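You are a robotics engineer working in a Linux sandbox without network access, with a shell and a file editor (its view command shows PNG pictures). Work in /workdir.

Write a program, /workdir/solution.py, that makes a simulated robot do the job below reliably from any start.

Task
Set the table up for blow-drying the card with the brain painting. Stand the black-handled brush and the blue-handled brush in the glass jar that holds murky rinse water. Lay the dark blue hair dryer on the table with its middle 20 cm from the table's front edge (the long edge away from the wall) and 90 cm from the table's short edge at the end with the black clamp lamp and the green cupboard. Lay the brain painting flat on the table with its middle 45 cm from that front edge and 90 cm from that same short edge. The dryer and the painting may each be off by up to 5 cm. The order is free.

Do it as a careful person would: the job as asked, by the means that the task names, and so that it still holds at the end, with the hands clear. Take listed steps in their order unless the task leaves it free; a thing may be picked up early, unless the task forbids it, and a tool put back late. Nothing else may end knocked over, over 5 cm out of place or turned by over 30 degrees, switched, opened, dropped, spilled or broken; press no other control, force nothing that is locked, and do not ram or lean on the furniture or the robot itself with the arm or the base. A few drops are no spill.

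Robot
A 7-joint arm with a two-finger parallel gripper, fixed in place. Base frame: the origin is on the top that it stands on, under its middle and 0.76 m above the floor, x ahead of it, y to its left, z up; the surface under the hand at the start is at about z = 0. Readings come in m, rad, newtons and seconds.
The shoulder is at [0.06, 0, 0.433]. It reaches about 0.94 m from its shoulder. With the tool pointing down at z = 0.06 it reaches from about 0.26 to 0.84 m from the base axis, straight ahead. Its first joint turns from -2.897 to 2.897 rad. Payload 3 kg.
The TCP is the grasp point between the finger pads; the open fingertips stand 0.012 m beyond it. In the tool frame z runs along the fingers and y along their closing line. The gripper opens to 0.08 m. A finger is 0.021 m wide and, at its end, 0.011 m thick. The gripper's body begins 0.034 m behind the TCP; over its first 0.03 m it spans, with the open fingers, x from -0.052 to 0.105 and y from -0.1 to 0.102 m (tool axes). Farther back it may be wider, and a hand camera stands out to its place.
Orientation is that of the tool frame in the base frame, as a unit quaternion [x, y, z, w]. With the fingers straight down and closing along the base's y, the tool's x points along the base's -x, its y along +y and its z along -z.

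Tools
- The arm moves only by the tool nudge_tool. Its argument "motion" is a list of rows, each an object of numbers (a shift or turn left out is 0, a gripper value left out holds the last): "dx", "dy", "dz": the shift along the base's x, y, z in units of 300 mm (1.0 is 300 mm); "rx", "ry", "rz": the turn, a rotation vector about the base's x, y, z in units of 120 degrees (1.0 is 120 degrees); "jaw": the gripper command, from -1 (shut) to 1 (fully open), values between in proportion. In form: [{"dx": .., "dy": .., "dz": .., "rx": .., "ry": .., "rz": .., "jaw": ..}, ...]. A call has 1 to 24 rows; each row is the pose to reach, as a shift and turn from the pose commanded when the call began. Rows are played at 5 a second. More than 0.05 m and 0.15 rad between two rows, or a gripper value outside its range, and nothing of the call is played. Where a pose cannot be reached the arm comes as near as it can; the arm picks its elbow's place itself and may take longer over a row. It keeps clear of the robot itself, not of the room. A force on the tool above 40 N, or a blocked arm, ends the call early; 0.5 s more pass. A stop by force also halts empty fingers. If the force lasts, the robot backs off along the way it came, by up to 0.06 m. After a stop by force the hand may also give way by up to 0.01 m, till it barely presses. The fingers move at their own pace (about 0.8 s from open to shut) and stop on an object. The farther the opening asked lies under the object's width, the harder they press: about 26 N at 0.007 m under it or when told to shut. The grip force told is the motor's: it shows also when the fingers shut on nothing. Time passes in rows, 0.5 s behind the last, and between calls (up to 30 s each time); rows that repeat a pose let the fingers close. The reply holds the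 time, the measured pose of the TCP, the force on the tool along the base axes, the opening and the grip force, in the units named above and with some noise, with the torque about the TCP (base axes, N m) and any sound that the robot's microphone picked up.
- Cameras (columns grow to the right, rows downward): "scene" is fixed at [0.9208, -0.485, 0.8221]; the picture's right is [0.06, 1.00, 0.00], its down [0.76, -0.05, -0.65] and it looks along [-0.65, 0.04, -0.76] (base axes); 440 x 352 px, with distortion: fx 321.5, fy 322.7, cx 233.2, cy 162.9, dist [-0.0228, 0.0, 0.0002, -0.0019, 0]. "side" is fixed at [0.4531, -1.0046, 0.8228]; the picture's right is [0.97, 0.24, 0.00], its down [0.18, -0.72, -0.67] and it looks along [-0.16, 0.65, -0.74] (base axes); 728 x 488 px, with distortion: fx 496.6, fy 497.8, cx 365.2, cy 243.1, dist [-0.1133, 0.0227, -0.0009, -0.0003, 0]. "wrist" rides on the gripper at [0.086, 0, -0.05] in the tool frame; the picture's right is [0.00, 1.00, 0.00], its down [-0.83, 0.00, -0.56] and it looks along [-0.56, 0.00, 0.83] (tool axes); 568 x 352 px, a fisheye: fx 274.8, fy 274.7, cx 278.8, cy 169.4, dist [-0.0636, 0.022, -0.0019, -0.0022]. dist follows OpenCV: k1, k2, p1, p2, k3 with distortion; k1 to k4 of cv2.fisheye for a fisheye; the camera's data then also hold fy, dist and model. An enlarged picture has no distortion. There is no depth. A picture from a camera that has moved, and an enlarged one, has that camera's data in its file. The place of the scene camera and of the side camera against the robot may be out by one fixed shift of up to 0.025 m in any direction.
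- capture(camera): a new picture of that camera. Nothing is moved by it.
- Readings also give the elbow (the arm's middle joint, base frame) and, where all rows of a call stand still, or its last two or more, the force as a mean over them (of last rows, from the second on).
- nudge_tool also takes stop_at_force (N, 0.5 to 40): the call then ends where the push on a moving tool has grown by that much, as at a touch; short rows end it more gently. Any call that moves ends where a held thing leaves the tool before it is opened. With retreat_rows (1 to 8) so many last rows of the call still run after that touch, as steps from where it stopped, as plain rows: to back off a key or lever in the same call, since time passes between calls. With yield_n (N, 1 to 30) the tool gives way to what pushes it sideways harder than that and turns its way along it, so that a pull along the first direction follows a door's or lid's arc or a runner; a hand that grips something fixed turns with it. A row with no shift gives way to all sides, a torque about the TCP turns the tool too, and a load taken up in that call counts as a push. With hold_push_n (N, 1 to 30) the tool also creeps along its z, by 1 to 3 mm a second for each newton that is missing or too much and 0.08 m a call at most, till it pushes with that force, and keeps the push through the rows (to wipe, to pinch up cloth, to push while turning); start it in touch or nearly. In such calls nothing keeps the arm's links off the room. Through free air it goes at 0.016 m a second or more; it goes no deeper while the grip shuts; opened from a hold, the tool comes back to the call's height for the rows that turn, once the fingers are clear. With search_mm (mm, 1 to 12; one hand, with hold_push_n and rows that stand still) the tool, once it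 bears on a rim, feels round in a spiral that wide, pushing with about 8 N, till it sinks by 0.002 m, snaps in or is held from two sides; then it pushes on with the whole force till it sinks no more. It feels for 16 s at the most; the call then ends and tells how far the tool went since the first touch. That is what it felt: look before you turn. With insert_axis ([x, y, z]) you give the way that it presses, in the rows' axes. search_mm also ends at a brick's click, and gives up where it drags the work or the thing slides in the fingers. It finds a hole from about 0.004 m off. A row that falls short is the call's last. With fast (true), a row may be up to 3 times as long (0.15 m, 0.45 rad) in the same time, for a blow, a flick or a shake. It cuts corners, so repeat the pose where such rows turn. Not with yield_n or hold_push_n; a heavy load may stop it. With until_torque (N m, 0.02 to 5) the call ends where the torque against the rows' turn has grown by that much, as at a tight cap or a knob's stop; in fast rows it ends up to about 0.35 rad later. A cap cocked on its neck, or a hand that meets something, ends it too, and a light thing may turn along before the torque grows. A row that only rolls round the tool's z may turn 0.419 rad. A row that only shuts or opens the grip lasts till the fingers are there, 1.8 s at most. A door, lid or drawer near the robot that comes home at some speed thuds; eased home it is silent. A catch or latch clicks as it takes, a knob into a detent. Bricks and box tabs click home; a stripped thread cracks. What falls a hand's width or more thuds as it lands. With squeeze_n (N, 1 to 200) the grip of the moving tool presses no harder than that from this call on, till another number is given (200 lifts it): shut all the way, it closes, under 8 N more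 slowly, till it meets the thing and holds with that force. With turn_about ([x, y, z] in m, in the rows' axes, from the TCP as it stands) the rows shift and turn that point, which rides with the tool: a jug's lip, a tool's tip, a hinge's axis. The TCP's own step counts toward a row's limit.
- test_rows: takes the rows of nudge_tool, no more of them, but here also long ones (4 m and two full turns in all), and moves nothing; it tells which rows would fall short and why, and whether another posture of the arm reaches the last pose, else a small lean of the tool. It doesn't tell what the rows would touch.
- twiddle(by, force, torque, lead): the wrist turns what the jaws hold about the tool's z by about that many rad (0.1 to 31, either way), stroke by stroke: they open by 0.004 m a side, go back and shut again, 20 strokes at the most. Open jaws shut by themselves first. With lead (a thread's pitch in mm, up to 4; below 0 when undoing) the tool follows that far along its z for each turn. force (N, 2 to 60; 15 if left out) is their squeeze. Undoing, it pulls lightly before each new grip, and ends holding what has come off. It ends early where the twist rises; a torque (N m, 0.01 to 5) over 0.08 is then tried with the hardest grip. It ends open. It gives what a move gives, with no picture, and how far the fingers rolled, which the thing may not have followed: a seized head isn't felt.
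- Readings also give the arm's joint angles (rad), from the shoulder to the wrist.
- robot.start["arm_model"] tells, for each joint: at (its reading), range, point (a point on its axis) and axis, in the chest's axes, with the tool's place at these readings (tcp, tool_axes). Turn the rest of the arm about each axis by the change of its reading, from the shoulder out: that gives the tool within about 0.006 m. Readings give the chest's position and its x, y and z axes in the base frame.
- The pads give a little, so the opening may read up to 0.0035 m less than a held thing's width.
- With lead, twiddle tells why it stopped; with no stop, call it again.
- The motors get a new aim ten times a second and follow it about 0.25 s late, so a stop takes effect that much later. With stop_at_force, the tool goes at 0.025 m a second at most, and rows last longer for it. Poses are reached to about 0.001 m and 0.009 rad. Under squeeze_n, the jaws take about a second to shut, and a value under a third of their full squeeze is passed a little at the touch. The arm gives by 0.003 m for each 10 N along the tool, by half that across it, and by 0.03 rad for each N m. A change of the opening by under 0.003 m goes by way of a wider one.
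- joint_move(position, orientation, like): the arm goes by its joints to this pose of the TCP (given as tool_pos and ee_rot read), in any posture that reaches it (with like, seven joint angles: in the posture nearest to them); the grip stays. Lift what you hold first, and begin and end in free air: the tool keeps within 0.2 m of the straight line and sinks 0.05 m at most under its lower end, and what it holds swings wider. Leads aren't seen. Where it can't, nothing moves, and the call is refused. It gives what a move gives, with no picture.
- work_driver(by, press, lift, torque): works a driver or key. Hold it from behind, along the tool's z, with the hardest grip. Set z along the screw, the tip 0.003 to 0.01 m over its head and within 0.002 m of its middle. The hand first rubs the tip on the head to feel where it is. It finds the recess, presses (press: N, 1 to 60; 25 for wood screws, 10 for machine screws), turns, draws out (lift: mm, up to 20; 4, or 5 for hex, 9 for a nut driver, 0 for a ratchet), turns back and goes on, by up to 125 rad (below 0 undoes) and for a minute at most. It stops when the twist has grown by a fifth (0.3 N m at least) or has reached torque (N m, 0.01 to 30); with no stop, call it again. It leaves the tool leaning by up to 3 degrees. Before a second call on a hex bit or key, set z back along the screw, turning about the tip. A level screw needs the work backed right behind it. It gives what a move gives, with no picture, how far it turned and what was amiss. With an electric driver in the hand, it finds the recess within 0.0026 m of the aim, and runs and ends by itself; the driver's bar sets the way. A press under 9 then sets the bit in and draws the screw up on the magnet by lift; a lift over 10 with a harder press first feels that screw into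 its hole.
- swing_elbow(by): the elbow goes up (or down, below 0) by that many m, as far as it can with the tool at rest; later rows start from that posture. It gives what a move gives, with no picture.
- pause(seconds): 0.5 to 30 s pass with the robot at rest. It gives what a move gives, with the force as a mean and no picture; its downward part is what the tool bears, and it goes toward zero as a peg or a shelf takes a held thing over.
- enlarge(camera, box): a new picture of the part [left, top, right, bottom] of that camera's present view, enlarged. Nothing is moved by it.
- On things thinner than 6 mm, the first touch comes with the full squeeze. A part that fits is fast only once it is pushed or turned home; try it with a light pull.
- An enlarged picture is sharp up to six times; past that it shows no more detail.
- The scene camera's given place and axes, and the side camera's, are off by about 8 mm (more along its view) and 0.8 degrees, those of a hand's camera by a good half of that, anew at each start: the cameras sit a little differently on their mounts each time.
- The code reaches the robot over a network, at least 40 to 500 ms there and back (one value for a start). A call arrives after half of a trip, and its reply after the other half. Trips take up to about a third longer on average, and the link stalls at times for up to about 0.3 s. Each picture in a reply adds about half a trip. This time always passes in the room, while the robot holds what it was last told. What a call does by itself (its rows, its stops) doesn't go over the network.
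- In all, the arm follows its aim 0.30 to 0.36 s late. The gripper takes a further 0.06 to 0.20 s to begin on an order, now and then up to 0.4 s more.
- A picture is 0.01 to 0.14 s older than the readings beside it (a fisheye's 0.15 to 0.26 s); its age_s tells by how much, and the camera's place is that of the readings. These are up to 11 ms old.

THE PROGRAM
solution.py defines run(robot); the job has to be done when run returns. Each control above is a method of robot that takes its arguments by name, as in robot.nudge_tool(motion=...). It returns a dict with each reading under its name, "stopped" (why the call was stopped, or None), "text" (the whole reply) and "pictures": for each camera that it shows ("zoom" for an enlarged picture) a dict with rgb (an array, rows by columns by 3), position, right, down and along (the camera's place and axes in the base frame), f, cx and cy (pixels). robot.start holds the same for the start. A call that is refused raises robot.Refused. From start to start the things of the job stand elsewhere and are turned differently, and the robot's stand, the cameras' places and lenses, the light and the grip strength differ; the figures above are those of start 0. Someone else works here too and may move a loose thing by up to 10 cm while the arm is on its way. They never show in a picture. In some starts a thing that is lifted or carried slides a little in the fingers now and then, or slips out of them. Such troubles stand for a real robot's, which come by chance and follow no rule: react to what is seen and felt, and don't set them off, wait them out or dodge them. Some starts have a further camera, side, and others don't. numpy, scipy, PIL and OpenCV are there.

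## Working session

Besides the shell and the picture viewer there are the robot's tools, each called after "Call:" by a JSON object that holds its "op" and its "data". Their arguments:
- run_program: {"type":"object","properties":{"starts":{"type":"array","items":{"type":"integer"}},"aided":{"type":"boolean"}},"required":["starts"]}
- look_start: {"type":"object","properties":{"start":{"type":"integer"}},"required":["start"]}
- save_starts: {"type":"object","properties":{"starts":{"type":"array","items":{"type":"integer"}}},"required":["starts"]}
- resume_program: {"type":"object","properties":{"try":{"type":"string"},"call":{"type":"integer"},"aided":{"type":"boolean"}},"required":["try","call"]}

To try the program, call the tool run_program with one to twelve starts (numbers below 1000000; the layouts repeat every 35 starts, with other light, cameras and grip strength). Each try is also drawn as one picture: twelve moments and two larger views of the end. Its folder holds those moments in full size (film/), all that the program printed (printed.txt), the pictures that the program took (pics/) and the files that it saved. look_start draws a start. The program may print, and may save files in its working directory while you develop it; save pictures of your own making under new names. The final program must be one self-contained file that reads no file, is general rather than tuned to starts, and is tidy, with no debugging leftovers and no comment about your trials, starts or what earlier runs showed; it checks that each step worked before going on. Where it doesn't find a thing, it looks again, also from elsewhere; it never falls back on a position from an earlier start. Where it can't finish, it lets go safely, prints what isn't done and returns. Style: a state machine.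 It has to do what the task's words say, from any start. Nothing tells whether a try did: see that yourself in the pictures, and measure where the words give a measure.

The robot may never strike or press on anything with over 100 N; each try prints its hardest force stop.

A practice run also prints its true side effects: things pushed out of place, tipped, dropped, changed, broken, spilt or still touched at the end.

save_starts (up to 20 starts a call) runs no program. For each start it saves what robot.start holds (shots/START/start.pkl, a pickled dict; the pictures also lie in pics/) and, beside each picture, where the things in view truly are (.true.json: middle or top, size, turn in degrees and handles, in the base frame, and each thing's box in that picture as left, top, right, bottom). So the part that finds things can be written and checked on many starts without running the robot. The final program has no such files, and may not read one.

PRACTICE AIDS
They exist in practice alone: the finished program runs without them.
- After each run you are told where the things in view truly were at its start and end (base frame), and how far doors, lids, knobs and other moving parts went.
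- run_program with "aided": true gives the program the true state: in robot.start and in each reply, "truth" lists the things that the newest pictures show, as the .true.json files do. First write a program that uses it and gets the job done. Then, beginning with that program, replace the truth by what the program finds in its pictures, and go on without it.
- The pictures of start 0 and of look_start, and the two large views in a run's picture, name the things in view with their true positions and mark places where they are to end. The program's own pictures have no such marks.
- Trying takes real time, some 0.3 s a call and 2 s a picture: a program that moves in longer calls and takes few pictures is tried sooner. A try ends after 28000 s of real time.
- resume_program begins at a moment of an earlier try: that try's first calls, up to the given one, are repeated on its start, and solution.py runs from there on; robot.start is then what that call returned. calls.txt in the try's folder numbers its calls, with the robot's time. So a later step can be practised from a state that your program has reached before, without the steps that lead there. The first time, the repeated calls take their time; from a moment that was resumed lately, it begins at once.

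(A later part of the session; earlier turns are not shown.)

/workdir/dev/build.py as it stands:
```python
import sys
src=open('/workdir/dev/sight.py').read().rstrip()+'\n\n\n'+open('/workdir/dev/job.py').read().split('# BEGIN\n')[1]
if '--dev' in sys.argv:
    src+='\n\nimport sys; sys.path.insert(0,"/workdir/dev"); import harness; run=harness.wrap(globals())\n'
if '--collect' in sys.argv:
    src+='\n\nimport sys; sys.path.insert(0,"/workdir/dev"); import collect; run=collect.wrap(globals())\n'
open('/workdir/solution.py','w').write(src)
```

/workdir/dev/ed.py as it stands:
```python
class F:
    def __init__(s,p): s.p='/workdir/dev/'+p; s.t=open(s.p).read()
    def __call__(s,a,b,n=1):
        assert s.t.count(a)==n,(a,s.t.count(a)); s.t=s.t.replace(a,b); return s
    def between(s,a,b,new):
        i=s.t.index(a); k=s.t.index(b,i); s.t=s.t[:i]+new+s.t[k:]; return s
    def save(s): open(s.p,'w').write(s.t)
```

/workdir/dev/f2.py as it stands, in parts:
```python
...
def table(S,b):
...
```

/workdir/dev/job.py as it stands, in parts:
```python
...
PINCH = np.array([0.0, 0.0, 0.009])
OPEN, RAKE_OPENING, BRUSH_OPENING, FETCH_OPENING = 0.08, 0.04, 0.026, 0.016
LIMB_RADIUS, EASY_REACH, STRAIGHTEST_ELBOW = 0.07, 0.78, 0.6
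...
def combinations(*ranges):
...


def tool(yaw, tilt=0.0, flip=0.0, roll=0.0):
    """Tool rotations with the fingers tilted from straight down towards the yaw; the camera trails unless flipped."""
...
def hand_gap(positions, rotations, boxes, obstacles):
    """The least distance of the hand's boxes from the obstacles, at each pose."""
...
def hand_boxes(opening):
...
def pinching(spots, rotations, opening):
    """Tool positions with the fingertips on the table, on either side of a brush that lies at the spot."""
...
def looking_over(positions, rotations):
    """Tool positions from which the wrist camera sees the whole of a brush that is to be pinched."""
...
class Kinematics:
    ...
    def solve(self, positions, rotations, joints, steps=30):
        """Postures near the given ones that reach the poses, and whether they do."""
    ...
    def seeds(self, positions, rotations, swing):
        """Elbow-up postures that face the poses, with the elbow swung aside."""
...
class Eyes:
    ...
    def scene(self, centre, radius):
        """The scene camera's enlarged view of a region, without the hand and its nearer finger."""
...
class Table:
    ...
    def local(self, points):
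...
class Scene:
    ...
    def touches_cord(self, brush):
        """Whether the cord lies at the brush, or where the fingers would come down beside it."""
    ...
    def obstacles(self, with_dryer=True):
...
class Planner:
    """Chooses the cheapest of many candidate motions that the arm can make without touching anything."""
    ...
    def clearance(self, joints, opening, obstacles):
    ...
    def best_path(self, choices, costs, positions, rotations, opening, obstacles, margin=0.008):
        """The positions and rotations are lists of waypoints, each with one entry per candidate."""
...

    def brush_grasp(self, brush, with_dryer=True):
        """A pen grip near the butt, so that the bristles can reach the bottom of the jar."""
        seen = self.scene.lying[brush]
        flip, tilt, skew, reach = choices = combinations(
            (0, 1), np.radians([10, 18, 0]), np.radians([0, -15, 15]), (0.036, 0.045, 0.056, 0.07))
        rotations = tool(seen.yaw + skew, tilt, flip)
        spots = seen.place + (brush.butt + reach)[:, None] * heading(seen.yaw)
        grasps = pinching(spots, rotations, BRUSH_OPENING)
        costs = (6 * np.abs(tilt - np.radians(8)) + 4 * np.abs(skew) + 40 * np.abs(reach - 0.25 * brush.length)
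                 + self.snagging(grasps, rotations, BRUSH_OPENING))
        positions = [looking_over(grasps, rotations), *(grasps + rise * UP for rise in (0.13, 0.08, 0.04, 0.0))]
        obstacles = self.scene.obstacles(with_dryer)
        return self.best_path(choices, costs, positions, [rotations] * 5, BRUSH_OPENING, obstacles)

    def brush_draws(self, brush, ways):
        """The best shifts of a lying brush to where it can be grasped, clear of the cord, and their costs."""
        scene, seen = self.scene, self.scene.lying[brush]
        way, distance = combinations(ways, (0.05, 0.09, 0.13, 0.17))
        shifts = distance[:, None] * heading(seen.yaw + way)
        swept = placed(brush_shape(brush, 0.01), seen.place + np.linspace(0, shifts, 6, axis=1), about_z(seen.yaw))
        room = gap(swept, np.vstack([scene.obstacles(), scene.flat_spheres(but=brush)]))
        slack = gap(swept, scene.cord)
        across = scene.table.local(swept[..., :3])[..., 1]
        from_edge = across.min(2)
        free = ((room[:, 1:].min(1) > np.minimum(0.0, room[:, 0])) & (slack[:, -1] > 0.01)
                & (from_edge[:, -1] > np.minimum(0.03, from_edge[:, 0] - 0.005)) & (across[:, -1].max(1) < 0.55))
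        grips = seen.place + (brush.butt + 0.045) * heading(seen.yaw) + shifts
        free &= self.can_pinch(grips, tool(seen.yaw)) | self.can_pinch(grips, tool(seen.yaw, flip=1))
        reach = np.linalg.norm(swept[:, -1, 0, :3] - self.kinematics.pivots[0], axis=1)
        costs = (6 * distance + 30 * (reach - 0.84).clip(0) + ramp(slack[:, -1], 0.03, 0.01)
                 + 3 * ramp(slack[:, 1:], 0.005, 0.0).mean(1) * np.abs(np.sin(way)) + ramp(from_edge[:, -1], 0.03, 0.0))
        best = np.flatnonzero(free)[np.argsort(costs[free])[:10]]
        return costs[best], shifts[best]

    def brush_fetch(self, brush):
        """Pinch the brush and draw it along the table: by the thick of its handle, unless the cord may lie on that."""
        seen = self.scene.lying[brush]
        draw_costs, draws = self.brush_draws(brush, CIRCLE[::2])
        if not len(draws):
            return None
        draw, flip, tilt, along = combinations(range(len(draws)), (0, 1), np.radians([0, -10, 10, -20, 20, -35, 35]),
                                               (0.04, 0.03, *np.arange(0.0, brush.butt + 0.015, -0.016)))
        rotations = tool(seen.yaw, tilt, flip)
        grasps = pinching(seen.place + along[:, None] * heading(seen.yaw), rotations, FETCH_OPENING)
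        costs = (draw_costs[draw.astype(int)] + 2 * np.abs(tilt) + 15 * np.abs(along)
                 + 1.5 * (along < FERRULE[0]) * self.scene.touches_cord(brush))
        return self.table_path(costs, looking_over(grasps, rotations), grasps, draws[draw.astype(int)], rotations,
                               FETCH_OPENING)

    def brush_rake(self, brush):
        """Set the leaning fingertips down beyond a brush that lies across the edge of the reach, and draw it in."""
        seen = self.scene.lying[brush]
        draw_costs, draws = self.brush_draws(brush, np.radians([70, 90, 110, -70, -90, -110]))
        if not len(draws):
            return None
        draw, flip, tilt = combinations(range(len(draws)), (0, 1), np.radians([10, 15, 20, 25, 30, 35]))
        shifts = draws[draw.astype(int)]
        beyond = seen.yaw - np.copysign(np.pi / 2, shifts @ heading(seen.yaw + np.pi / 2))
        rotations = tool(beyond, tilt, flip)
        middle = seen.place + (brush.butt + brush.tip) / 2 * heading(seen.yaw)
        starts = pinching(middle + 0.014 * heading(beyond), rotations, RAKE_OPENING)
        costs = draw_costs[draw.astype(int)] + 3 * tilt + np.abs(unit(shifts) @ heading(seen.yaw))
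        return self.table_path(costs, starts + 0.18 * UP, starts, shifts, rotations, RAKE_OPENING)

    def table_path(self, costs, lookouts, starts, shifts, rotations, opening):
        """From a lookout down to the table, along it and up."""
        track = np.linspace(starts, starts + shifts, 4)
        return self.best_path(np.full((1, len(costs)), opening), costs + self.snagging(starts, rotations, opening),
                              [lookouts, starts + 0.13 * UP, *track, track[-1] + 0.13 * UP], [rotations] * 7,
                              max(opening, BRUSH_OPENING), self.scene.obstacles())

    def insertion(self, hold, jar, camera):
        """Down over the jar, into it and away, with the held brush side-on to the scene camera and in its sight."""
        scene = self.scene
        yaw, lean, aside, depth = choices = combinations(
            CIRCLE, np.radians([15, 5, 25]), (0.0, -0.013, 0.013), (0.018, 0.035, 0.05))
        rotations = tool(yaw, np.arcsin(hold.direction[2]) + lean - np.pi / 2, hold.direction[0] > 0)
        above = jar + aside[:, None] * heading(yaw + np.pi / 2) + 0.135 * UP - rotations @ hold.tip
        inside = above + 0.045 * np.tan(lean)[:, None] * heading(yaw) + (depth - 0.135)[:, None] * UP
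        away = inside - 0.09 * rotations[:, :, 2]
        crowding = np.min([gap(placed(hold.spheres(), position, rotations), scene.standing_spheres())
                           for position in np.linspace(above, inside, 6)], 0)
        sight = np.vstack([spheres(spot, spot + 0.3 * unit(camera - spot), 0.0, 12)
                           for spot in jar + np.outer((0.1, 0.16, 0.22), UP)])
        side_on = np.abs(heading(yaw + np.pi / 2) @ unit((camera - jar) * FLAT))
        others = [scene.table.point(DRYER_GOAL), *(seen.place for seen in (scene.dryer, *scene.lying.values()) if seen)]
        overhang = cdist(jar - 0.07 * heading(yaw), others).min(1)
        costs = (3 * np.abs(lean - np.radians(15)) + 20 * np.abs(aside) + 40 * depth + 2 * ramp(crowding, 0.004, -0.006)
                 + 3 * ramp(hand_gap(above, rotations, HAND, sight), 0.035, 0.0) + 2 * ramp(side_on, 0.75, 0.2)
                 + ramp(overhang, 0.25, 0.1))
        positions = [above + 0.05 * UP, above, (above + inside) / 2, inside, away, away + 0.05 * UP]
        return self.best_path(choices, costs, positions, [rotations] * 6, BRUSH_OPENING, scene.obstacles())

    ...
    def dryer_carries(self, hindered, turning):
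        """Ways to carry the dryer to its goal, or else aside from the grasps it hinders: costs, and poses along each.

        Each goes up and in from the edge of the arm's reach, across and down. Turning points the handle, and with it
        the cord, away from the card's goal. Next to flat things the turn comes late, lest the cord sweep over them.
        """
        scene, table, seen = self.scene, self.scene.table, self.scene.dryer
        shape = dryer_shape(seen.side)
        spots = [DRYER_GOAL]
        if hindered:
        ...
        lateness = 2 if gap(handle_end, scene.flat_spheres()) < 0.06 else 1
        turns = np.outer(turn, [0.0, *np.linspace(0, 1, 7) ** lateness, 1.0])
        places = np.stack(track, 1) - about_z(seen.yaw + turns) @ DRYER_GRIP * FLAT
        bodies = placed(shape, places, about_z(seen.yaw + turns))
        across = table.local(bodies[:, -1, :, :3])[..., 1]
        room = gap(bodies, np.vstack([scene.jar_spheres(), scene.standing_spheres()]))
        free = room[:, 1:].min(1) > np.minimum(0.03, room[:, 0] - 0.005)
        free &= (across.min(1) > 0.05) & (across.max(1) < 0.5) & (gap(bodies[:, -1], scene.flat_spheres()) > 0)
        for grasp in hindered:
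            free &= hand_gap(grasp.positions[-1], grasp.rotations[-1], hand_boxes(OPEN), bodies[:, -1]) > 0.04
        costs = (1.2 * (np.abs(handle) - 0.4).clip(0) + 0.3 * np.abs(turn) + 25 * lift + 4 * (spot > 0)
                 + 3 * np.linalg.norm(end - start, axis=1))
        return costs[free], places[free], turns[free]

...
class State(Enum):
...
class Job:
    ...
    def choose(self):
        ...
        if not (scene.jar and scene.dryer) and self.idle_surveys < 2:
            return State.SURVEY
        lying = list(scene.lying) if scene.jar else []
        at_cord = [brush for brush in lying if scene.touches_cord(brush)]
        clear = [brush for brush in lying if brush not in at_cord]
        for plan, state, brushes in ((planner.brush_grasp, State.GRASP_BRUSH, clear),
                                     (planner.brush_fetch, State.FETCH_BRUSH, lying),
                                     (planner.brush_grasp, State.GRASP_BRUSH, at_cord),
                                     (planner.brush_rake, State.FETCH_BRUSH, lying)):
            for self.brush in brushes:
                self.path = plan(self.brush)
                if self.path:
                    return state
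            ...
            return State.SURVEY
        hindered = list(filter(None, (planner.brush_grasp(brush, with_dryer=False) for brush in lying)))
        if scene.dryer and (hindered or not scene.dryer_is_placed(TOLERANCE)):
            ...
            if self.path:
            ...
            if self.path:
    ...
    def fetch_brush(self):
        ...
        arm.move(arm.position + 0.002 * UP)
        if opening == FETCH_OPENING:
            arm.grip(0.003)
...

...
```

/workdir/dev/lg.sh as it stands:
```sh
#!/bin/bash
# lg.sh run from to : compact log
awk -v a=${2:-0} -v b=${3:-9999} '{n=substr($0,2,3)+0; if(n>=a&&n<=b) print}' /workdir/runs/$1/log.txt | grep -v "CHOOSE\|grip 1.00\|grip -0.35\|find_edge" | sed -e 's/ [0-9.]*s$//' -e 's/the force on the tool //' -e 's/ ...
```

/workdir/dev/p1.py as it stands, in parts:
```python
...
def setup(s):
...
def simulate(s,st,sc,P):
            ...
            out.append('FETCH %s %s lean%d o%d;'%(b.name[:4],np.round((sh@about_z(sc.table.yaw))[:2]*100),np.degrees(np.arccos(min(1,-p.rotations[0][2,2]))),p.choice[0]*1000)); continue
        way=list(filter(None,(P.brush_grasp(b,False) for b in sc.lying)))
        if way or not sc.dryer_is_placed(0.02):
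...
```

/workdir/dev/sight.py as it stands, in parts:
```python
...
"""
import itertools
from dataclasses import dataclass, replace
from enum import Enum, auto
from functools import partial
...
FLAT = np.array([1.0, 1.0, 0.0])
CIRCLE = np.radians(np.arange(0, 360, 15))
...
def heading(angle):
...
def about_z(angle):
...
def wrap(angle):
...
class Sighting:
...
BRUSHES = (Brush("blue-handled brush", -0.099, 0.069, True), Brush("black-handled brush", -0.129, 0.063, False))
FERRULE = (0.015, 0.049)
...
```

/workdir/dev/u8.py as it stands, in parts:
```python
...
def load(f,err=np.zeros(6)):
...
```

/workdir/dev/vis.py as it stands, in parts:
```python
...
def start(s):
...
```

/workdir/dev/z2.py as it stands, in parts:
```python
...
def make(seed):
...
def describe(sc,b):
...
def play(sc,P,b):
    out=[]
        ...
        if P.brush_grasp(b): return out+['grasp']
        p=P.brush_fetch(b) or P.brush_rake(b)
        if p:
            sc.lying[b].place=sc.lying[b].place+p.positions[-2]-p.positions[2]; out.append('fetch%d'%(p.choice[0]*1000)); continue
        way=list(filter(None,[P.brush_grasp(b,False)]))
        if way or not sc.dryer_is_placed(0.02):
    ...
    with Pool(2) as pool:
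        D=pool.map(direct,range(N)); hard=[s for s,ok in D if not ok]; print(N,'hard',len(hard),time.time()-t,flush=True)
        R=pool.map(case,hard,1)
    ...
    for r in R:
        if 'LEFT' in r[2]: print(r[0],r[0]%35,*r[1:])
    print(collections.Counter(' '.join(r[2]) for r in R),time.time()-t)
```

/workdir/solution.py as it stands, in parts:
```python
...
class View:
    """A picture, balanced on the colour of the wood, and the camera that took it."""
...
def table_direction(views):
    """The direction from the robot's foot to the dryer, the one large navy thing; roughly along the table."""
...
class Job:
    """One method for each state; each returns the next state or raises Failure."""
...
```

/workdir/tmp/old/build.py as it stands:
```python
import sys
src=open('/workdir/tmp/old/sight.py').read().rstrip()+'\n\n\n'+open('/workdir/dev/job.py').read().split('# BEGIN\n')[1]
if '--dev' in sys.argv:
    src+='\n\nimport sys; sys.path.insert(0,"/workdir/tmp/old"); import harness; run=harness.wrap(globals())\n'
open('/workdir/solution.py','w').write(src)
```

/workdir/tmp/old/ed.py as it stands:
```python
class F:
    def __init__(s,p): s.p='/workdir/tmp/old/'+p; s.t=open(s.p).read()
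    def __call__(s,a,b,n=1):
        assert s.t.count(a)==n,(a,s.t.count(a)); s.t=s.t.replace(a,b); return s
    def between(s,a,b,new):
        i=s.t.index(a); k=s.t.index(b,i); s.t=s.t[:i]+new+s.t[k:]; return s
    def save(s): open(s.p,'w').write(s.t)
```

```bash
cd /workdir/dev; cat > z3.py <<'E'
from ed import F
s=F('sight.py'); s("import itertools\nfrom dataclasses","import itertools\nfrom copy import copy\nfrom dataclasses"); s.save()
s=F('job.py')
s("OPEN, RAKE_OPENING, BRUSH_OPENING, FETCH_OPENING = 0.08, 0.04, 0.026, 0.016",
  "OPEN, RAKE_OPENING, SWIVEL_OPENING, BRUSH_OPENING, FETCH_OPENING = 0.08, 0.04, 0.034, 0.026, 0.016")
s("def brush_grasp(self, brush, with_dryer=True):","def brush_grasp(self, brush):")
s("""        obstacles = self.scene.obstacles(with_dryer)
        return self.best_path(choices, costs, positions, [rotations] * 5, BRUSH_OPENING, obstacles)
""","""        return self.best_path(choices, costs, positions, [rotations] * 5, BRUSH_OPENING, self.scene.obstacles())
""")
s("def brush_draws(self, brush, ways):","def brush_draws(self, brush, seen, ways):")
s("""        scene, seen = self.scene, self.scene.lying[brush]
        way, distance""","""        scene = self.scene
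        way, distance""")
s("self.brush_draws(brush, CIRCLE[::2])","self.brush_draws(brush, seen, CIRCLE[::2])")
s("self.brush_draws(brush, np.radians([70,","self.brush_draws(brush, seen, np.radians([70,")
s("""    def table_path(self, costs,""",'''    def brush_swivel(self, brush):
        """Pinch the near end of a far brush with fingers that lean outwards, askew to it; it turns as they close."""
        seen = self.scene.lying[brush]
        outward = np.arctan2(*(seen.place - self.kinematics.pivots[0])[1::-1]) - seen.yaw
        yaw = seen.yaw + np.clip(wrap(2 * outward) / 2, -0.7, 0.7)
        along, lean = (brush.butt + 0.018, 1) if np.cos(outward) > 0 else (FERRULE[1] - 0.006, -1)
        spot = seen.place + along * heading(seen.yaw)
        turned = replace(seen, place=spot - along * heading(yaw), yaw=yaw)
        draw_costs, draws = self.brush_draws(brush, turned, CIRCLE[::2])
        if not len(draws):
            return None
        draw, flip, tilt = combinations(range(len(draws)), (0, 1), lean * np.radians([10, 20, 28, 35]))
        rotations = tool(yaw, tilt, flip)
        grasps = pinching(spot, rotations, SWIVEL_OPENING)
        return self.table_path(draw_costs[draw.astype(int)] + 2 * np.abs(tilt), looking_over(grasps, rotations), grasps,
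                               draws[draw.astype(int)], rotations, SWIVEL_OPENING)

    def hindered_paths(self, brushes):
        """The paths to the brushes that there would be without the dryer."""
        free = Planner(self.kinematics, self.arm, copy(self.scene))
        free.scene.dryer = None
        paths = (free.brush_grasp(brush) or free.brush_fetch(brush) or free.brush_rake(brush)
                 or free.brush_swivel(brush) for brush in brushes)
        return list(filter(None, paths))

    def table_path(self, costs,''')
s("or else aside from the grasps it hinders","or else aside from the paths it hinders")
s("""        for grasp in hindered:
            free &= hand_gap(grasp.positions[-1], grasp.rotations[-1], hand_boxes(OPEN), bodies[:, -1]) > 0.04
""","""        for path in hindered:
            for position, rotation in zip(path.positions[2:], path.rotations[2:]):
                free &= hand_gap(position, rotation, hand_boxes(OPEN), bodies[:, -1]) > 0.04
""")
s("""                                     (planner.brush_rake, State.FETCH_BRUSH, lying)):""",
"""                                     (planner.brush_rake, State.FETCH_BRUSH, lying),
                                     (planner.brush_swivel, State.FETCH_BRUSH, lying)):""")
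s("hindered = list(filter(None, (planner.brush_grasp(brush, with_dryer=False) for brush in lying)))","hindered = planner.hindered_paths(lying)")
s("if opening == FETCH_OPENING:","if opening != RAKE_OPENING:")
s.save()
s=F('z2.py')
s("""        p=P.brush_fetch(b) or P.brush_rake(b)
        if p:
            sc.lying[b].place=sc.lying[b].place+p.positions[-2]-p.positions[2]; out""","""        p=P.brush_fetch(b) or P.brush_rake(b) or P.brush_swivel(b)
        if p:
            if p.choice[0]==SWIVEL_OPENING:
                R=p.rotations[2]; z=sc.lying[b]; dy=wrap(2*(np.arctan2(R[1,1],R[0,1])-np.pi/2-z.yaw))/2
                spot=(p.positions[2]+R[:,2]*(0.004-p.positions[2][2])/R[2,2])*FLAT
                z.place=spot+about_z(dy)@(z.place-spot); z.yaw+=dy
            sc.lying[b].place=sc.lying[b].place+p.positions[-2]-p.positions[2]; out""")
s("way=list(filter(None,[P.brush_grasp(b,False)]))","way=P.hindered_paths([b])")
s("""        D=pool.map(direct,range(N)); hard=[s for s,ok in D if not ok];""","""        D=pickle.load(open('../tmp/z2d.pkl','rb')) if os.path.exists('../tmp/z2d.pkl') else []
        D+=pool.map(direct,range(len(D),N)); pickle.dump(D,open('../tmp/z2d.pkl','wb')); hard=[s for s,ok in D[:N] if not ok];""")
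s("if 'LEFT' in r[2]:","if len(r[2])>2 or 'LEFT' in r[2] or 'fetch34' in r[2]:")
s.save()
s=F('p1.py'); s("p=P.brush_fetch(b) or P.brush_rake(b)","p=P.brush_fetch(b) or P.brush_rake(b) or P.brush_swivel(b)")
s("way=list(filter(None,(P.brush_grasp(b,False) for b in sc.lying)))","way=P.hindered_paths(list(sc.lying))"); s.save()
E
python3 z3.py; python3 -c "
import pickle
R=pickle.load(open('../tmp/z2.pkl','rb')); h={r[0] for r in R}
pickle.dump([(s,s not in h) for s in range(350)],open('../tmp/z2d.pkl','wb'))"
cat > z4.py <<'E'
from z2 import *
st,sc,P=setup(20)
b=BRUSHES[0]; y=np.radians(-128); del sc.lying[BRUSHES[1]]
sc.lying[b]=Sighting(np.array([0.383,-0.769,0])-(b.tip+b.butt)/2*heading(y),y,1)
print(play(sc,P,b),describe(sc,b),sc.table.local(sc.dryer.place))
E
python3 z4.py; timeout 500 python3 z2.py 350
```

```text
['park', 'park', 'fetch34', 'grasp'] blue r 0.715 0.794 0.874 rel -18 local [0.93 0.11] [0.68 0.25 0.  ]
350 hard 35 0.018237590789794922
30 30 blue r 0.865 0.845 0.834 rel -99 local [0.97 0.12] ['dry', 'LEFT'] 9
75 5 blue r 0.965 0.891 0.818 rel 150 local [1.03 0.17] ['park', 'fetch34', 'grasp'] 7
88 18 blue r 0.857 0.940 1.024 rel -6 local [1.09 0.1 ] ['dry', 'LEFT'] 6
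162 22 blue r 0.884 0.840 0.802 rel -118 local [0.97 0.13] ['dry', 'LEFT'] 8
233 23 blue r 0.655 0.592 0.534 rel 135 local [0.68 0.13] ['dry', 'LEFT'] 23
265 20 blue r 0.813 0.848 0.891 rel -61 local [0.97 0.08] ['park', 'park', 'fetch34', 'grasp'] 24
311 31 blue r 0.889 0.871 0.861 rel 98 local [1.   0.13] ['dry', 'LEFT'] 7
323 8 blue r 0.807 0.868 0.933 rel 40 local [1.02 0.14] ['fetch34', 'grasp'] 2
Counter({'fetch16 grasp': 21, 'fetch40 grasp': 6, 'dry LEFT': 5, 'park fetch34 grasp': 1, 'park park fetch34 grasp': 1, 'fetch34 grasp': 1}) 79.16574120521545
```

```bash
cd /workdir/dev; cat > z5.py <<'E'
from z2 import *
for seed in (162,233):
    st,sc,P,b=make(seed); K=P.kinematics; sc.dryer=None; seen=sc.lying[b]
    print(seed,describe(sc,b),'jar in brush frame',(sc.jar.place-seen.place)@about_z(seen.yaw),'standing top',[(e[1]-seen.place)@about_z(seen.yaw) for e in sc.standing.values()])
    bp=P.best_path; bd=P.brush_draws
    def spy(choices,costs,positions,rotations,opening,obstacles,margin=0.008):
        o=[]
        for k,(p,r) in enumerate(zip(positions,rotations)):
            j,ok=K.solve(p,r,K.seeds(p,r,0.0)); c=P.clearance(j,opening,obstacles)
            o.append((int(ok.sum()),int((ok&(c>margin)).sum())))
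        print('  wp',len(ok),o)
        return bp(choices,costs,positions,rotations,opening,obstacles,margin)
    def spd(*a):
        r=bd(*a); print('  draws',len(r[0])); return r
    P.best_path=spy; P.brush_draws=spd
    for f in (P.brush_grasp,P.brush_fetch,P.brush_rake,P.brush_swivel): print(f.__name__,bool(f(b)))
E
python3 z5.py
```

```text
162 blue r 0.884 0.840 0.802 rel -118 local [0.97 0.13] jar in brush frame [ 0.21 -0.21  0.  ] standing top [array([ 0.14, -0.22,  0.17])]
  wp 72 [(0, 0), (0, 0), (0, 0), (0, 0), (0, 0)]
brush_grasp False
  draws 5
  wp 560 [(95, 95), (70, 70), (0, 0), (106, 77), (305, 196), (428, 219), (503, 481)]
brush_fetch False
  draws 6
  wp 72 [(48, 48), (48, 48), (0, 0), (56, 36), (72, 36), (72, 33), (72, 72)]
brush_rake False
  draws 3
  wp 24 [(21, 21), (24, 24), (18, 3), (24, 0), (24, 0), (24, 0), (24, 8)]
brush_swivel False
233 blue r 0.655 0.592 0.534 rel 135 local [0.68 0.13] jar in brush frame [-0.03  0.09  0.  ] standing top [array([0.04, 0.09, 0.17])]
  wp 72 [(72, 65), (72, 72), (72, 66), (72, 2), (72, 0)]
brush_grasp False
  draws 10
  wp 1120 [(1120, 850), (1120, 840), (1120, 60), (1116, 220), (1104, 694), (1076, 877), (1100, 1055)]
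brush_fetch False
  draws 6
  wp 72 [(72, 72), (72, 72), (72, 6), (71, 41), (71, 56), (62, 54), (68, 68)]
brush_rake False
  draws 10
  wp 80 [(70, 40), (60, 60), (60, 0), (52, 4), (52, 18), (52, 34), (74, 63)]
brush_swivel False
```

```bash
cd /workdir/dev; cat > z6.py <<'E'
from ed import F
s=F('job.py')
s.between("    def brush_fetch(self, brush):","    def brush_rake(self, brush):",'''    def brush_fetch(self, brush):
        """Pinch the brush and draw it along the table: by the thick of its handle, unless the cord may lie on that."""
        return self.pinch_path(brush, (0.04, 0.03, *np.arange(0.0, brush.butt + 0.015, -0.016)), 0.0, FETCH_OPENING)

    def brush_swivel(self, brush):
        """Fetch the brush by one end, with the hand askew to it; the brush turns as the fingers close."""
        paths = (self.pinch_path(brush, [station], skew, SWIVEL_OPENING)
                 for skew in np.radians([-20, 20, -40, 40]) for station in (0.04, brush.butt + 0.018))
        return next(filter(None, paths), None)

    def pinch_path(self, brush, stations, skew, opening):
        seen = self.scene.lying[brush]
        yaw = seen.yaw + skew
        turned = replace(seen, place=seen.place + stations[0] * (heading(seen.yaw) - heading(yaw)), yaw=yaw)
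        draw_costs, draws = self.brush_draws(brush, turned, CIRCLE[::2])
        if not len(draws):
            return None
        draw, flip, tilt, along = combinations(
            range(len(draws)), (0, 1), np.radians([0, -10, 10, -20, 20, -28, 28, -35, 35]), stations)
        rotations = tool(yaw, tilt, flip)
        grasps = pinching(seen.place + along[:, None] * heading(seen.yaw), rotations, opening)
        costs = (draw_costs[draw.astype(int)] + 2 * np.abs(tilt) + 15 * np.abs(along)
                 + 1.5 * (along < FERRULE[0]) * self.scene.touches_cord(brush))
        return self.table_path(costs, looking_over(grasps, rotations), grasps, draws[draw.astype(int)], rotations,
                               opening)

''')
s.between('''    def brush_swivel(self, brush):
        """Pinch the near end''',"    def hindered_paths",'')
s.save()
E
python3 z6.py; sed -n 505,585p job.py; python3 z4.py; timeout 500 python3 z2.py 350
```

```text
    def brush_draws(self, brush, seen, ways):
        """The best shifts of a lying brush to where it can be grasped, clear of the cord, and their costs."""
        scene = self.scene
        way, distance = combinations(ways, (0.05, 0.09, 0.13, 0.17))
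        shifts = distance[:, None] * heading(seen.yaw + way)
        swept = placed(brush_shape(brush, 0.01), seen.place + np.linspace(0, shifts, 6, axis=1), about_z(seen.yaw))
        room = gap(swept, np.vstack([scene.obstacles(), scene.flat_spheres(but=brush)]))
        slack = gap(swept, scene.cord)
        across = scene.table.local(swept[..., :3])[..., 1]
        from_edge = across.min(2)
        free = ((room[:, 1:].min(1) > np.minimum(0.0, room[:, 0])) & (slack[:, -1] > 0.01)
                & (from_edge[:, -1] > np.minimum(0.03, from_edge[:, 0] - 0.005)) & (across[:, -1].max(1) < 0.55))
        grips = seen.place + (brush.butt + 0.045) * heading(seen.yaw) + shifts
        free &= self.can_pinch(grips, tool(seen.yaw)) | self.can_pinch(grips, tool(seen.yaw, flip=1))
        reach = np.linalg.norm(swept[:, -1, 0, :3] - self.kinematics.pivots[0], axis=1)
        costs = (6 * distance + 30 * (reach - 0.84).clip(0) + ramp(slack[:, -1], 0.03, 0.01)
                 + 3 * ramp(slack[:, 1:], 0.005, 0.0).mean(1) * np.abs(np.sin(way)) + ramp(from_edge[:, -1], 0.03, 0.0))
        best = np.flatnonzero(free)[np.argsort(costs[free])[:10]]
        return costs[best], shifts[best]

    def brush_fetch(self, brush):
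        """Pinch the brush and draw it along the table: by the thick of its handle, unless the cord may lie on that."""
        return self.pinch_path(brush, (0.04, 0.03, *np.arange(0.0, brush.butt + 0.015, -0.016)), 0.0, FETCH_OPENING)

    def brush_swivel(self, brush):
        """Fetch the brush by one end, with the hand askew to it; the brush turns as the fingers close."""
        paths = (self.pinch_path(brush, [station], skew, SWIVEL_OPENING)
                 for skew in np.radians([-20, 20, -40, 40]) for station in (0.04, brush.butt + 0.018))
        return next(filter(None, paths), None)

    def pinch_path(self, brush, stations, skew, opening):
        seen = self.scene.lying[brush]
        yaw = seen.yaw + skew
        turned = replace(seen, place=seen.place + stations[0] * (heading(seen.yaw) - heading(yaw)), yaw=yaw)
        draw_costs, draws = self.brush_draws(brush, turned, CIRCLE[::2])
        if not len(draws):
            return None
        draw, flip, tilt, along = combinations(
            range(len(draws)), (0, 1), np.radians([0, -10, 10, -20, 20, -28, 28, -35, 35]), stations)
        rotations = tool(yaw, tilt, flip)
        grasps = pinching(seen.place + along[:, None] * heading(seen.yaw), rotations, opening)
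        costs = (draw_costs[draw.astype(int)] + 2 * np.abs(tilt) + 15 * np.abs(along)
                 + 1.5 * (along < FERRULE[0]) * self.scene.touches_cord(brush))
        return self.table_path(costs, looking_over(grasps, rotations), grasps, draws[draw.astype(int)], rotations,
                               opening)

    def brush_rake(self, brush):
        """Set the leaning fingertips down beyond a brush that lies across the edge of the reach, and draw it in."""
        seen = self.scene.lying[brush]
        draw_costs, draws = self.brush_draws(brush, seen, np.radians([70, 90, 110, -70, -90, -110]))
        if not len(draws):
            return None
        draw, flip, tilt = combinations(range(len(draws)), (0, 1), np.radians([10, 15, 20, 25, 30, 35]))
        shifts = draws[draw.astype(int)]
        beyond = seen.yaw - np.copysign(np.pi / 2, shifts @ heading(seen.yaw + np.pi / 2))
        rotations = tool(beyond, tilt, flip)
        middle = seen.place + (brush.butt + brush.tip) / 2 * heading(seen.yaw)
        starts = pinching(middle + 0.014 * heading(beyond), rotations, RAKE_OPENING)
        costs = draw_costs[draw.astype(int)] + 3 * tilt + np.abs(unit(shifts) @ heading(seen.yaw))
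        return self.table_path(costs, starts + 0.18 * UP, starts, shifts, rotations, RAKE_OPENING)

    def hindered_paths(self, brushes):
        """The paths to the brushes that there would be without the dryer."""
        free = Planner(self.kinematics, self.arm, copy(self.scene))
        free.scene.dryer = None
        paths = (free.brush_grasp(brush) or free.brush_fetch(brush) or free.brush_rake(brush)
                 or free.brush_swivel(brush) for brush in brushes)
        return list(filter(None, paths))

    def table_path(self, costs, lookouts, starts, shifts, rotations, opening):
        """From a lookout down to the table, along it and up."""
        track = np.linspace(starts, starts + shifts, 4)
        return self.best_path(np.full((1, len(costs)), opening), costs + self.snagging(starts, rotations, opening),
                              [lookouts, starts + 0.13 * UP, *track, track[-1] + 0.13 * UP], [rotations] * 7,
                              max(opening, BRUSH_OPENING), self.scene.obstacles())

    def insertion(self, hold, jar, camera):
        """Down over the jar, into it and away, with the held brush side-on to the scene camera and in its sight."""
        scene = self.scene
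        yaw, lean, aside, depth = choices = combinations(
['park', 'park', 'fetch34', 'grasp'] blue r 0.705 0.764 0.827 rel -42 local [0.92 0.17] [0.68 0.39 0.  ]
350 hard 35 0.023167848587036133
30 30 blue r 0.865 0.845 0.834 rel -99 local [0.97 0.12] ['dry', 'LEFT'] 19
75 5 blue r 0.965 0.891 0.818 rel 150 local [1.03 0.17] ['park', 'fetch34', 'grasp'] 7
88 18 blue r 0.857 0.940 1.024 rel -6 local [1.09 0.1 ] ['dry', 'LEFT'] 11
162 22 blue r 0.884 0.840 0.802 rel -118 local [0.97 0.13] ['dry', 'LEFT'] 17
265 20 blue r 0.813 0.848 0.891 rel -61 local [0.97 0.08] ['park', 'park', 'fetch34', 'grasp'] 47
311 31 blue r 0.889 0.871 0.861 rel 98 local [1.   0.13] ['dry', 'LEFT'] 18
Counter({'fetch16 grasp': 23, 'fetch40 grasp': 6, 'dry LEFT': 4, 'park fetch34 grasp': 1, 'park park fetch34 grasp': 1}) 103.75106048583984
```

Call:
{"op": "save_starts", "data": {"starts": [10975]}}

```text
shots/10975: start.pkl, pics/000_scene.true.json, pics/000_wrist.true.json, pics/000_side.true.json
```

```bash
cd /workdir; sed -n 156,164p runs/082_start10975/calls.txt; cat > dev/resumed.py <<'E'

import pickle
_whole = run
def run(robot):
    st = pickle.load(open('/workdir/shots/10975/start.pkl', 'rb'))
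    robot.start = dict(st, **robot.pause(seconds=0.5)); robot.start['pictures'] = st['pictures']
    def head(self): self.direction = table_direction([View(st['pictures'][c]) for c in ('scene', 'wrist')])
    Job.head_for_table = head
    return _whole(robot)
E
python3 dev/build.py --dev; cat dev/resumed.py >> solution.py; grep -h "grip -1.00" runs/07[6]_*/log.txt; grep -h "grip -0.9" runs/06*/log.txt | awk '{print $NF}' | sort | uniq -c | head -30
```

```text
156 253.1 s pause
157 253.2 s enlarge
158 255.5 s nudge_tool
159 257.8 s nudge_tool
160 259.4 s nudge_tool
161 261.4 s nudge_tool
162 263.8 s joint_move
163 265.6 s joint_move
164 266.7 s pause
[ 85   148]    grip -1.00 -> 0.0053
[120   223]    grip -1.00 -> 0.0047
[154   298]    grip -1.00 -> 0.0622
[ 77   116]    grip -1.00 -> 0.0056
[117   189]    grip -1.00 -> 0.0048
[164   277]    grip -1.00 -> 0.0643
      2 0.0064
      1 0.0065
      1 0.0068
```

Call:
{"op": "resume_program", "data": {"try": "runs/082_start10975", "call": 161, "aided": true}}

```text
start 10975: the program ran to its end; ended at 1108 s after 515 calls; force stops 0; side effects: none; picture: runs/084_start10975/film.png
truly, at the start (base frame, m): flat brush middle [0.423, -0.42, 0.004], turned -84.0 degrees; rinse water jar middle [0.098, -0.428, 0.053], turned -110.0 degrees; round brush middle [0.326, -0.712, 0.004], turned -122.0 degrees; hair dryer middle [0.569, -0.768, 0.046], turned 43.0 degrees; work table front strip top [0.265, -0.654, 0.0], turned -45.0 degrees; brain painting middle [0.553, -0.32, 0.001]; paint-stained table middle top [0.439, -0.368, 0.0], turned -45.0 degrees; black lamp head middle [0.442, -0.039, 0.422], turned to -0.0 degrees (shut -25.0, open 40.0); white lamp head middle [0.846, -0.311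, 0.442], turned to -0.0 degrees (shut -25.0, open 40.0); bottle cap middle [0.728, -0.014, 0.099], turned -30.0 degrees; bottle cap middle [0.781, -0.067, 0.099], turned -44.0 degrees; bottle cap middle [0.675, 0.039, 0.099], turned -30.0 degrees; black paint bottle middle [0.728, -0.014, 0.052], turned -30.0 degrees; red oxide paint bottle middle [0.781, -0.067, 0.052], turned -44.0 degrees; teal paint bottle middle [0.675, 0.039, 0.052], turned -30.0 degrees; speckled paint box lid middle [0.636, -0.083, 0.009], turned to 180.0 degrees (shut 0.0, open 180.0)
truly, at the end (base frame, m): flat brush middle [0.089, -0.415, 0.086], turned -60.0 degrees; rinse water jar middle [0.098, -0.428, 0.053], turned -110.0 degrees; round brush middle [0.096, -0.409, 0.082], turned -53.0 degrees; hair dryer middle [0.4, -0.673, 0.046], turned 52.0 degrees; work table front strip top [0.265, -0.654, 0.0], turned -45.0 degrees; brain painting middle [0.571, -0.495, 0.001]; paint-stained table middle top [0.439, -0.368, 0.0], turned -45.0 degrees; dryer filter lid middle [0.413, -0.54, 0.047], turned to -0.0 degrees (shut 0.0, open 110.0)
truly, parts that move: black lamp head turns from -25 (shut) to 40 (open) degrees: -0 at the start, -0 to -0 on the way, -0 at the end; white lamp head turns from -25 (shut) to 40 (open) degrees: -0 at the start, -0 to -0 on the way, -0 at the end; speckled paint box lid turns from 0 (shut) to 180 (open) degrees: 180 at the start, 180 to 180 on the way, 180 at the end; dryer filter lid turns from 0 (shut) to 110 (open) degrees: -0 at the start, -0 to -0 on the way, -0 at the end; dryer speed switch slides from 0 (shut) to 16 (open) mm: -0 at the start, -0 to -0 on the way, -0 at the end; dryer heat switch slides from 0 (shut) to 16 (open) mm: 16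 at the start, 16 to 16 on the way, 16 at the end; cool shot button slides from 0 (shut) to 4 (open) mm: -0 at the start, -0 to -0 on the way, -0 at the end
FETCH_BRUSH: the blue-handled brush has not come along
AIM_BRUSH: a motion ended early (the held thing left the tool; the commanded pose is now the measured one)
Done.
```

```bash
cd /workdir; cp tmp/sol_v16.py solution.py; dev/lg.sh 084_start10975 60 420 | grep -v "standing\|jar \|card \|dryer [0-9]" | head -90
```

```text
[ 74 361] brush blue- 5 0.74 err [ 0 1 -1]
[ 74 361] GRASP_DRYER [136 0]
[ 81 407] grip -1.00 -> 0.0745
[ 82 408] LAY_DRYER 
[ 86 414] stop: row 3: changed by as much as [0.4565, -0.6329, 0.0517] [1.0, -1.6, 1.3]
[ 88 418] SURVEY 
[133 476] brush blue- 5 0.71 err [0 0 0]
[133 476] GRASP_DRYER [19 33]
[140 506] grip -1.00 -> 0.0640
[141 508] LAY_DRYER 
[145 518] stop: row 7: changed by as much as [0.2481, -0.4029, 0.0431] [0.8, -0.3, -2.9]
[147 522] SURVEY 
[191 580] brush blue- 5 0.74 err [ 0 1 -1]
[191 580] FETCH_BRUSH blue [0.034]
[195 600] brush blue- 1 0.77 err [ 1 1 -1]
[197 603] grip -0.15 -> 0.0336
[199 613] stop: row 15: changed by as much as [0.4277, -0.71, 0.0155] [-0.9, -0.1, 1.3]
[201 616] grip -0.93 -> 0.0020
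[204 623] grip -0.15 -> 0.0340
[246 677] brush blue- 5 0.73 err [0 2 0]
[246 677] PRINT FETCH_BRUSH: the blue has not come along
[246 677] RECOVER 
[248 684] SURVEY 
[300 749] brush blue- 7 0.73 err [0 3 0]
[300 749] GRASP_BRUSH blue [1. 0.314 0.262 0.036]
[305 763] brush blue- 1 0.74 err [-1 1 0]
[309 776] stop: row 16: changed by as much as [0.411, -0.7249, 0.0148] [0.9, 0.3, 0.7]
[310 778] grip -1.00 -> 0.0044
[311 780] AIM_BRUSH blue 
[314 786] stop: ing left the tool; the commanded pose is now the me [0.2326, -0.5927, 0.2598] [-0.2, 0.6, -0.3]
[314 786] PRINT AIM_BRUSH: a motion ended early (the held thing left the tool; the commanded pose is now the measured one)
[314 786] RECOVER 
[316 790] SURVEY 
[358 845] brush blue- 5 0.70 err [0 1 0]
[358 845] GRASP_BRUSH blue [1. 0.175 0. 0.045]
[362 855] brush blue- 1 0.76 err [0 0 0]
[366 868] stop: row 17: changed by as much as [0.2847, -0.6741, 0.0137] [0.2, -0.3, 1.1]
[367 870] grip -1.00 -> 0.0056
[368 873] AIM_BRUSH blue 
[375 883] held 0.25 swing -3 slide -15 true-believed [-0. 0. 1.] open 0.0056
[375 883] STAND_BRUSH blue 
[378 890] held 0.65 swing 0 slide 2 true-believed [-1. -0. 0.] open 0.0056
[396 918] GRASP_DRYER [19 39]
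[402 937] grip -1.00 -> 0.0637
[403 939] LAY_DRYER 
[407 949] stop: row 7: changed by as much as [0.3201, -0.6575, 0.044] [-0.5, -0.6, -1.1]
[409 952] SURVEY 
```

View /workdir/runs/084_start10975/film.png

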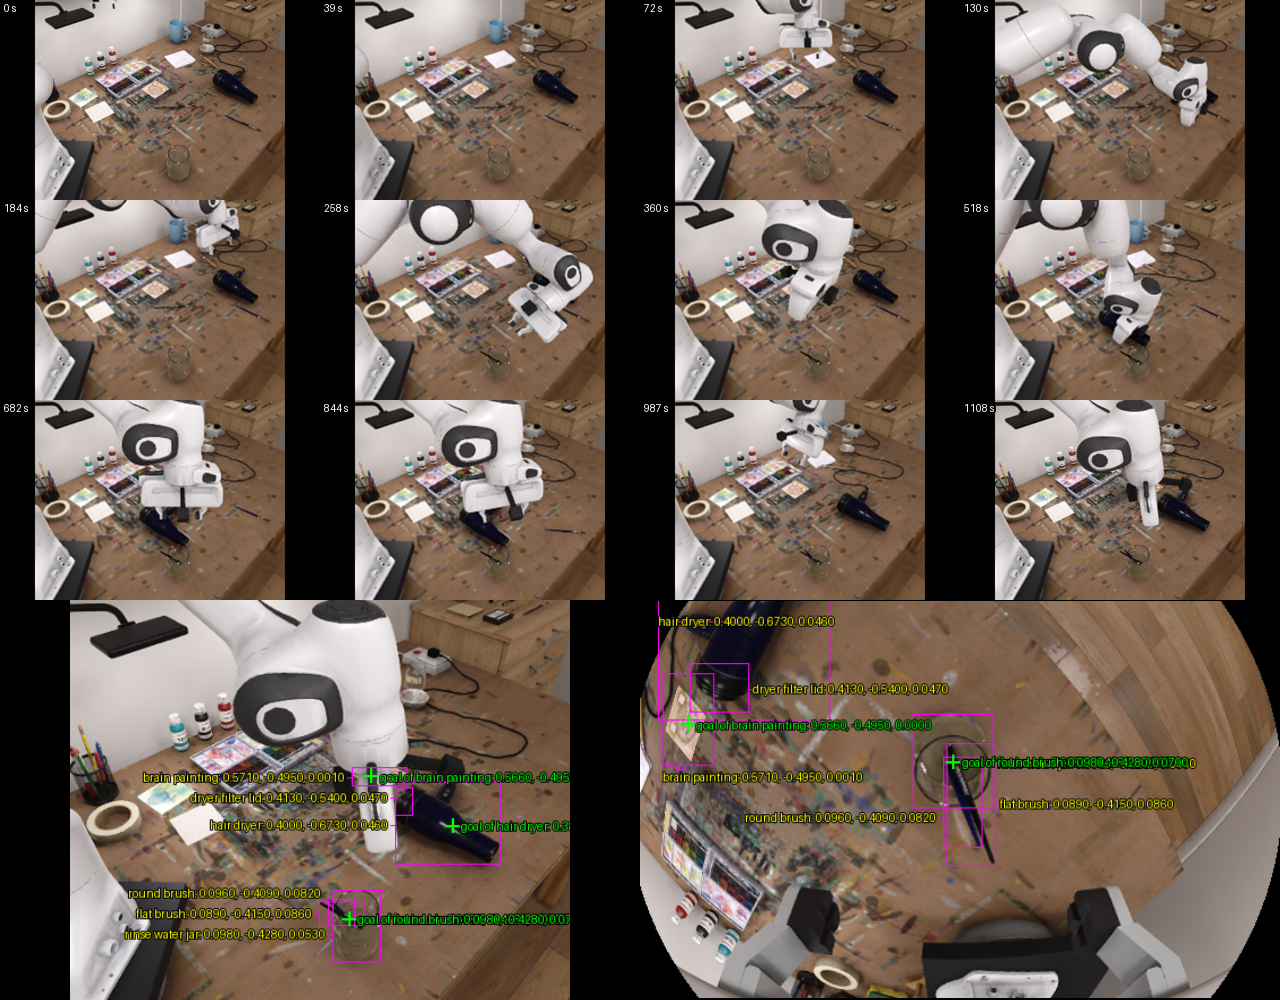

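```bash
cd /workdir/dev; cat > z7.py <<'E'
import pickle,numpy as np
from job import *
np.set_printoptions(precision=4,suppress=True,linewidth=200)
d=pickle.load(open('../runs/084_start10975/rec.pkl','rb'))
b=BRUSHES[0]
for i in list(range(193,209))+[245]:
    c=d['calls'][i]; r=c.get('rep')
    if not r: continue
    t={x['name']:x for x in r.get('truth') or []}.get('round brush')
    R=Rotation.from_quat(r['ee_rot']).as_matrix(); p=np.array(r['tool_pos'])
    s=''
    if t:
        y=np.radians(t['yaw']); butt=np.array(t['centre'])-b.length/2*heading(y)
        s='brush %s %.0f butt in tool %s dir %s'%(np.array(t['centre']),t['yaw'],(butt-p)@R,heading(y)@R)
    print(i+1,c['name'][:5],p,'tilt %.0f'%np.degrees(np.arccos(-R[2,2])),r['opening'],r.get('grasp_force'),s)
print({k:v for k,v in t.items() if k!='box'})
E
python3 z7.py; cd ..; grep -h "grip -0.9" runs/0[3-6]*/log.txt | awk '{print $NF}' | sort | uniq -c | tr '\n' ' '
```

```text
194 pause [ 0.4122 -0.7529  0.1452] tilt 28 0.0798 0.1 brush [ 0.383 -0.769  0.004] -128 butt in tool [-0.1145 -0.0053  0.0991] dir [0.8333 0.3319 0.442 ]
      1 0.0049       1 0.0052       1 0.0061       3 0.0062       1 0.0063       4 0.0064       7 0.0065       5 0.0066       4 0.0067       4 0.0068       3 0.0069       2 0.0070       3 0.0072 Traceback (most recent call last):
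  File "/workdir/dev/z7.py", line 10, in <module>
    R=Rotation.from_quat(r['ee_rot']).as_matrix(); p=np.array(r['tool_pos'])
                         ~^^^^^^^^^^
KeyError: 'ee_rot'
```

```bash
cd /workdir/dev; sed -i "s/    if not r: continue/    if not r or 'ee_rot' not in r: continue/; s/+\[245\]/+list(range(236,246))/" z7.py; python3 z7.py
```

```text
194 pause [ 0.4122 -0.7529  0.1452] tilt 28 0.0798 0.1 brush [ 0.383 -0.769  0.004] -128 butt in tool [-0.1145 -0.0053  0.0991] dir [0.8333 0.3319 0.442 ]
196 nudge [ 0.4257 -0.7101  0.1453] tilt 28 0.0798 0.0 brush [ 0.383 -0.769  0.004] -128 butt in tool [-0.0749 -0.0062  0.1202] dir [0.8333 0.3319 0.442 ]
197 nudge [ 0.4256 -0.7101  0.1451] tilt 28 0.0336 0.0 brush [ 0.383 -0.769  0.004] -128 butt in tool [-0.0748 -0.0063  0.12  ] dir [0.8333 0.3319 0.442 ]
198 nudge [ 0.4279 -0.7107  0.027 ] tilt 28 0.0336 0.1 brush [ 0.383 -0.769  0.004] -128 butt in tool [-0.0193 -0.0039  0.0158] dir [0.8333 0.3319 0.442 ]
199 nudge [ 0.4277 -0.71    0.0155] tilt 28 0.0336 0.1 brush [ 0.383 -0.769  0.004] -128 butt in tool [-0.0134 -0.0043  0.0059] dir [0.8333 0.3319 0.442 ]
200 nudge [ 0.4278 -0.7098  0.0175] tilt 28 0.0336 0.1 brush [ 0.383 -0.769  0.004] -128 butt in tool [-0.0141 -0.0043  0.0078] dir [0.8333 0.3319 0.442 ]
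201 nudge [ 0.4283 -0.7104  0.0191] tilt 28 0.002 0.0 brush [ 0.388 -0.773  0.004] -122 butt in tool [-0.0155 -0.0012  0.0088] dir [0.8573 0.2323 0.4593]
202 nudge [ 0.4283 -0.7104  0.0193] tilt 28 0.0024 0.5 brush [ 0.388 -0.773  0.004] -122 butt in tool [-0.0156 -0.0012  0.009 ] dir [0.8578 0.2319 0.4587]
203 nudge [ 0.4098 -0.6218  0.0194] tilt 28 0.0023 0.0 brush [ 0.382 -0.768  0.004] -124 butt in tool [ 0.0513 -0.0425  0.045 ] dir [0.8502 0.2657 0.4546]
204 nudge [ 0.4098 -0.6218  0.0194] tilt 28 0.034 0.1 brush [ 0.382 -0.768  0.004] -124 butt in tool [ 0.0513 -0.0425  0.045 ] dir [0.8502 0.2657 0.4546]
205 nudge [ 0.4103 -0.6224  0.1444] tilt 28 0.034 0.1 brush [ 0.382 -0.768  0.004] -124 butt in tool [-0.0081 -0.0416  0.155 ] dir [0.8502 0.2657 0.4546]
206 nudge [ 0.4103 -0.6224  0.1444] tilt 28 0.0795 0.1 brush [ 0.382 -0.768  0.004] -124 butt in tool [-0.0081 -0.0416  0.155 ] dir [0.8502 0.2657 0.4546]
207 joint [ 0.1412 -0.4334  0.2838] tilt 30 0.0795 0.2 brush [ 0.382 -0.768  0.004] -124 butt in tool [-0.3205 -0.3308  0.1384] dir [ 0.6551 -0.6547  0.3771]
208 pause [ 0.1415 -0.4335  0.2837] tilt 30 0.0795 0.1 brush [ 0.382 -0.768  0.004] -124 butt in tool [-0.3194 -0.3316  0.1381] dir [ 0.6568 -0.6536  0.376 ]
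238 joint [ 0.1153 -0.4114  0.3175] tilt 9 0.0795 0.2 brush [ 0.382 -0.768  0.004] -124 butt in tool [-0.0585  0.4227  0.3113] dir [-0.9815  0.1212 -0.1482]
239 joint [ 0.1212 -0.415   0.3177] tilt 10 0.0795 0.0 brush [ 0.382 -0.768  0.004] -124 butt in tool [0.0663 0.3995 0.3308] dir [-0.8856  0.4362 -0.1594]
240 pause [ 0.121  -0.4151  0.3175] tilt 10 0.0795 0.1 brush [ 0.382 -0.768  0.004] -124 butt in tool [0.0666 0.3995 0.3307] dir [-0.8856  0.4362 -0.1594]
242 joint [ 0.1008 -0.4189  0.3161] tilt 4 0.0795 0.1 brush [ 0.382 -0.768  0.004] -124 butt in tool [-0.2787  0.3386  0.3014] dir [-0.8594 -0.5071 -0.0651]
243 joint [ 0.0831 -0.4237  0.3161] tilt 6 0.0795 0.0 brush [ 0.382 -0.768  0.004] -124 butt in tool [-0.4688  0.005   0.2696] dir [-0.0666 -0.9973  0.0299]
244 joint [ 0.0715 -0.4283  0.3175] tilt 10 0.0795 0.0 brush [ 0.382 -0.768  0.004] -124 butt in tool [-0.4048 -0.2724  0.2469] dir [ 0.5557 -0.8257  0.0974]
245 pause [ 0.0714 -0.4283  0.3175] tilt 10 0.0795 0.1 brush [ 0.382 -0.768  0.004] -124 butt in tool [-0.4054 -0.2716  0.2469] dir [ 0.554  -0.8268  0.0972]
{'name': 'round brush', 'centre': [0.382, -0.768, 0.004], 'size': [0.168, 0.008, 0.008], 'yaw': -124.0, 'tilt': 90, 'foot_top_z': [0.0, 0.008]}
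```

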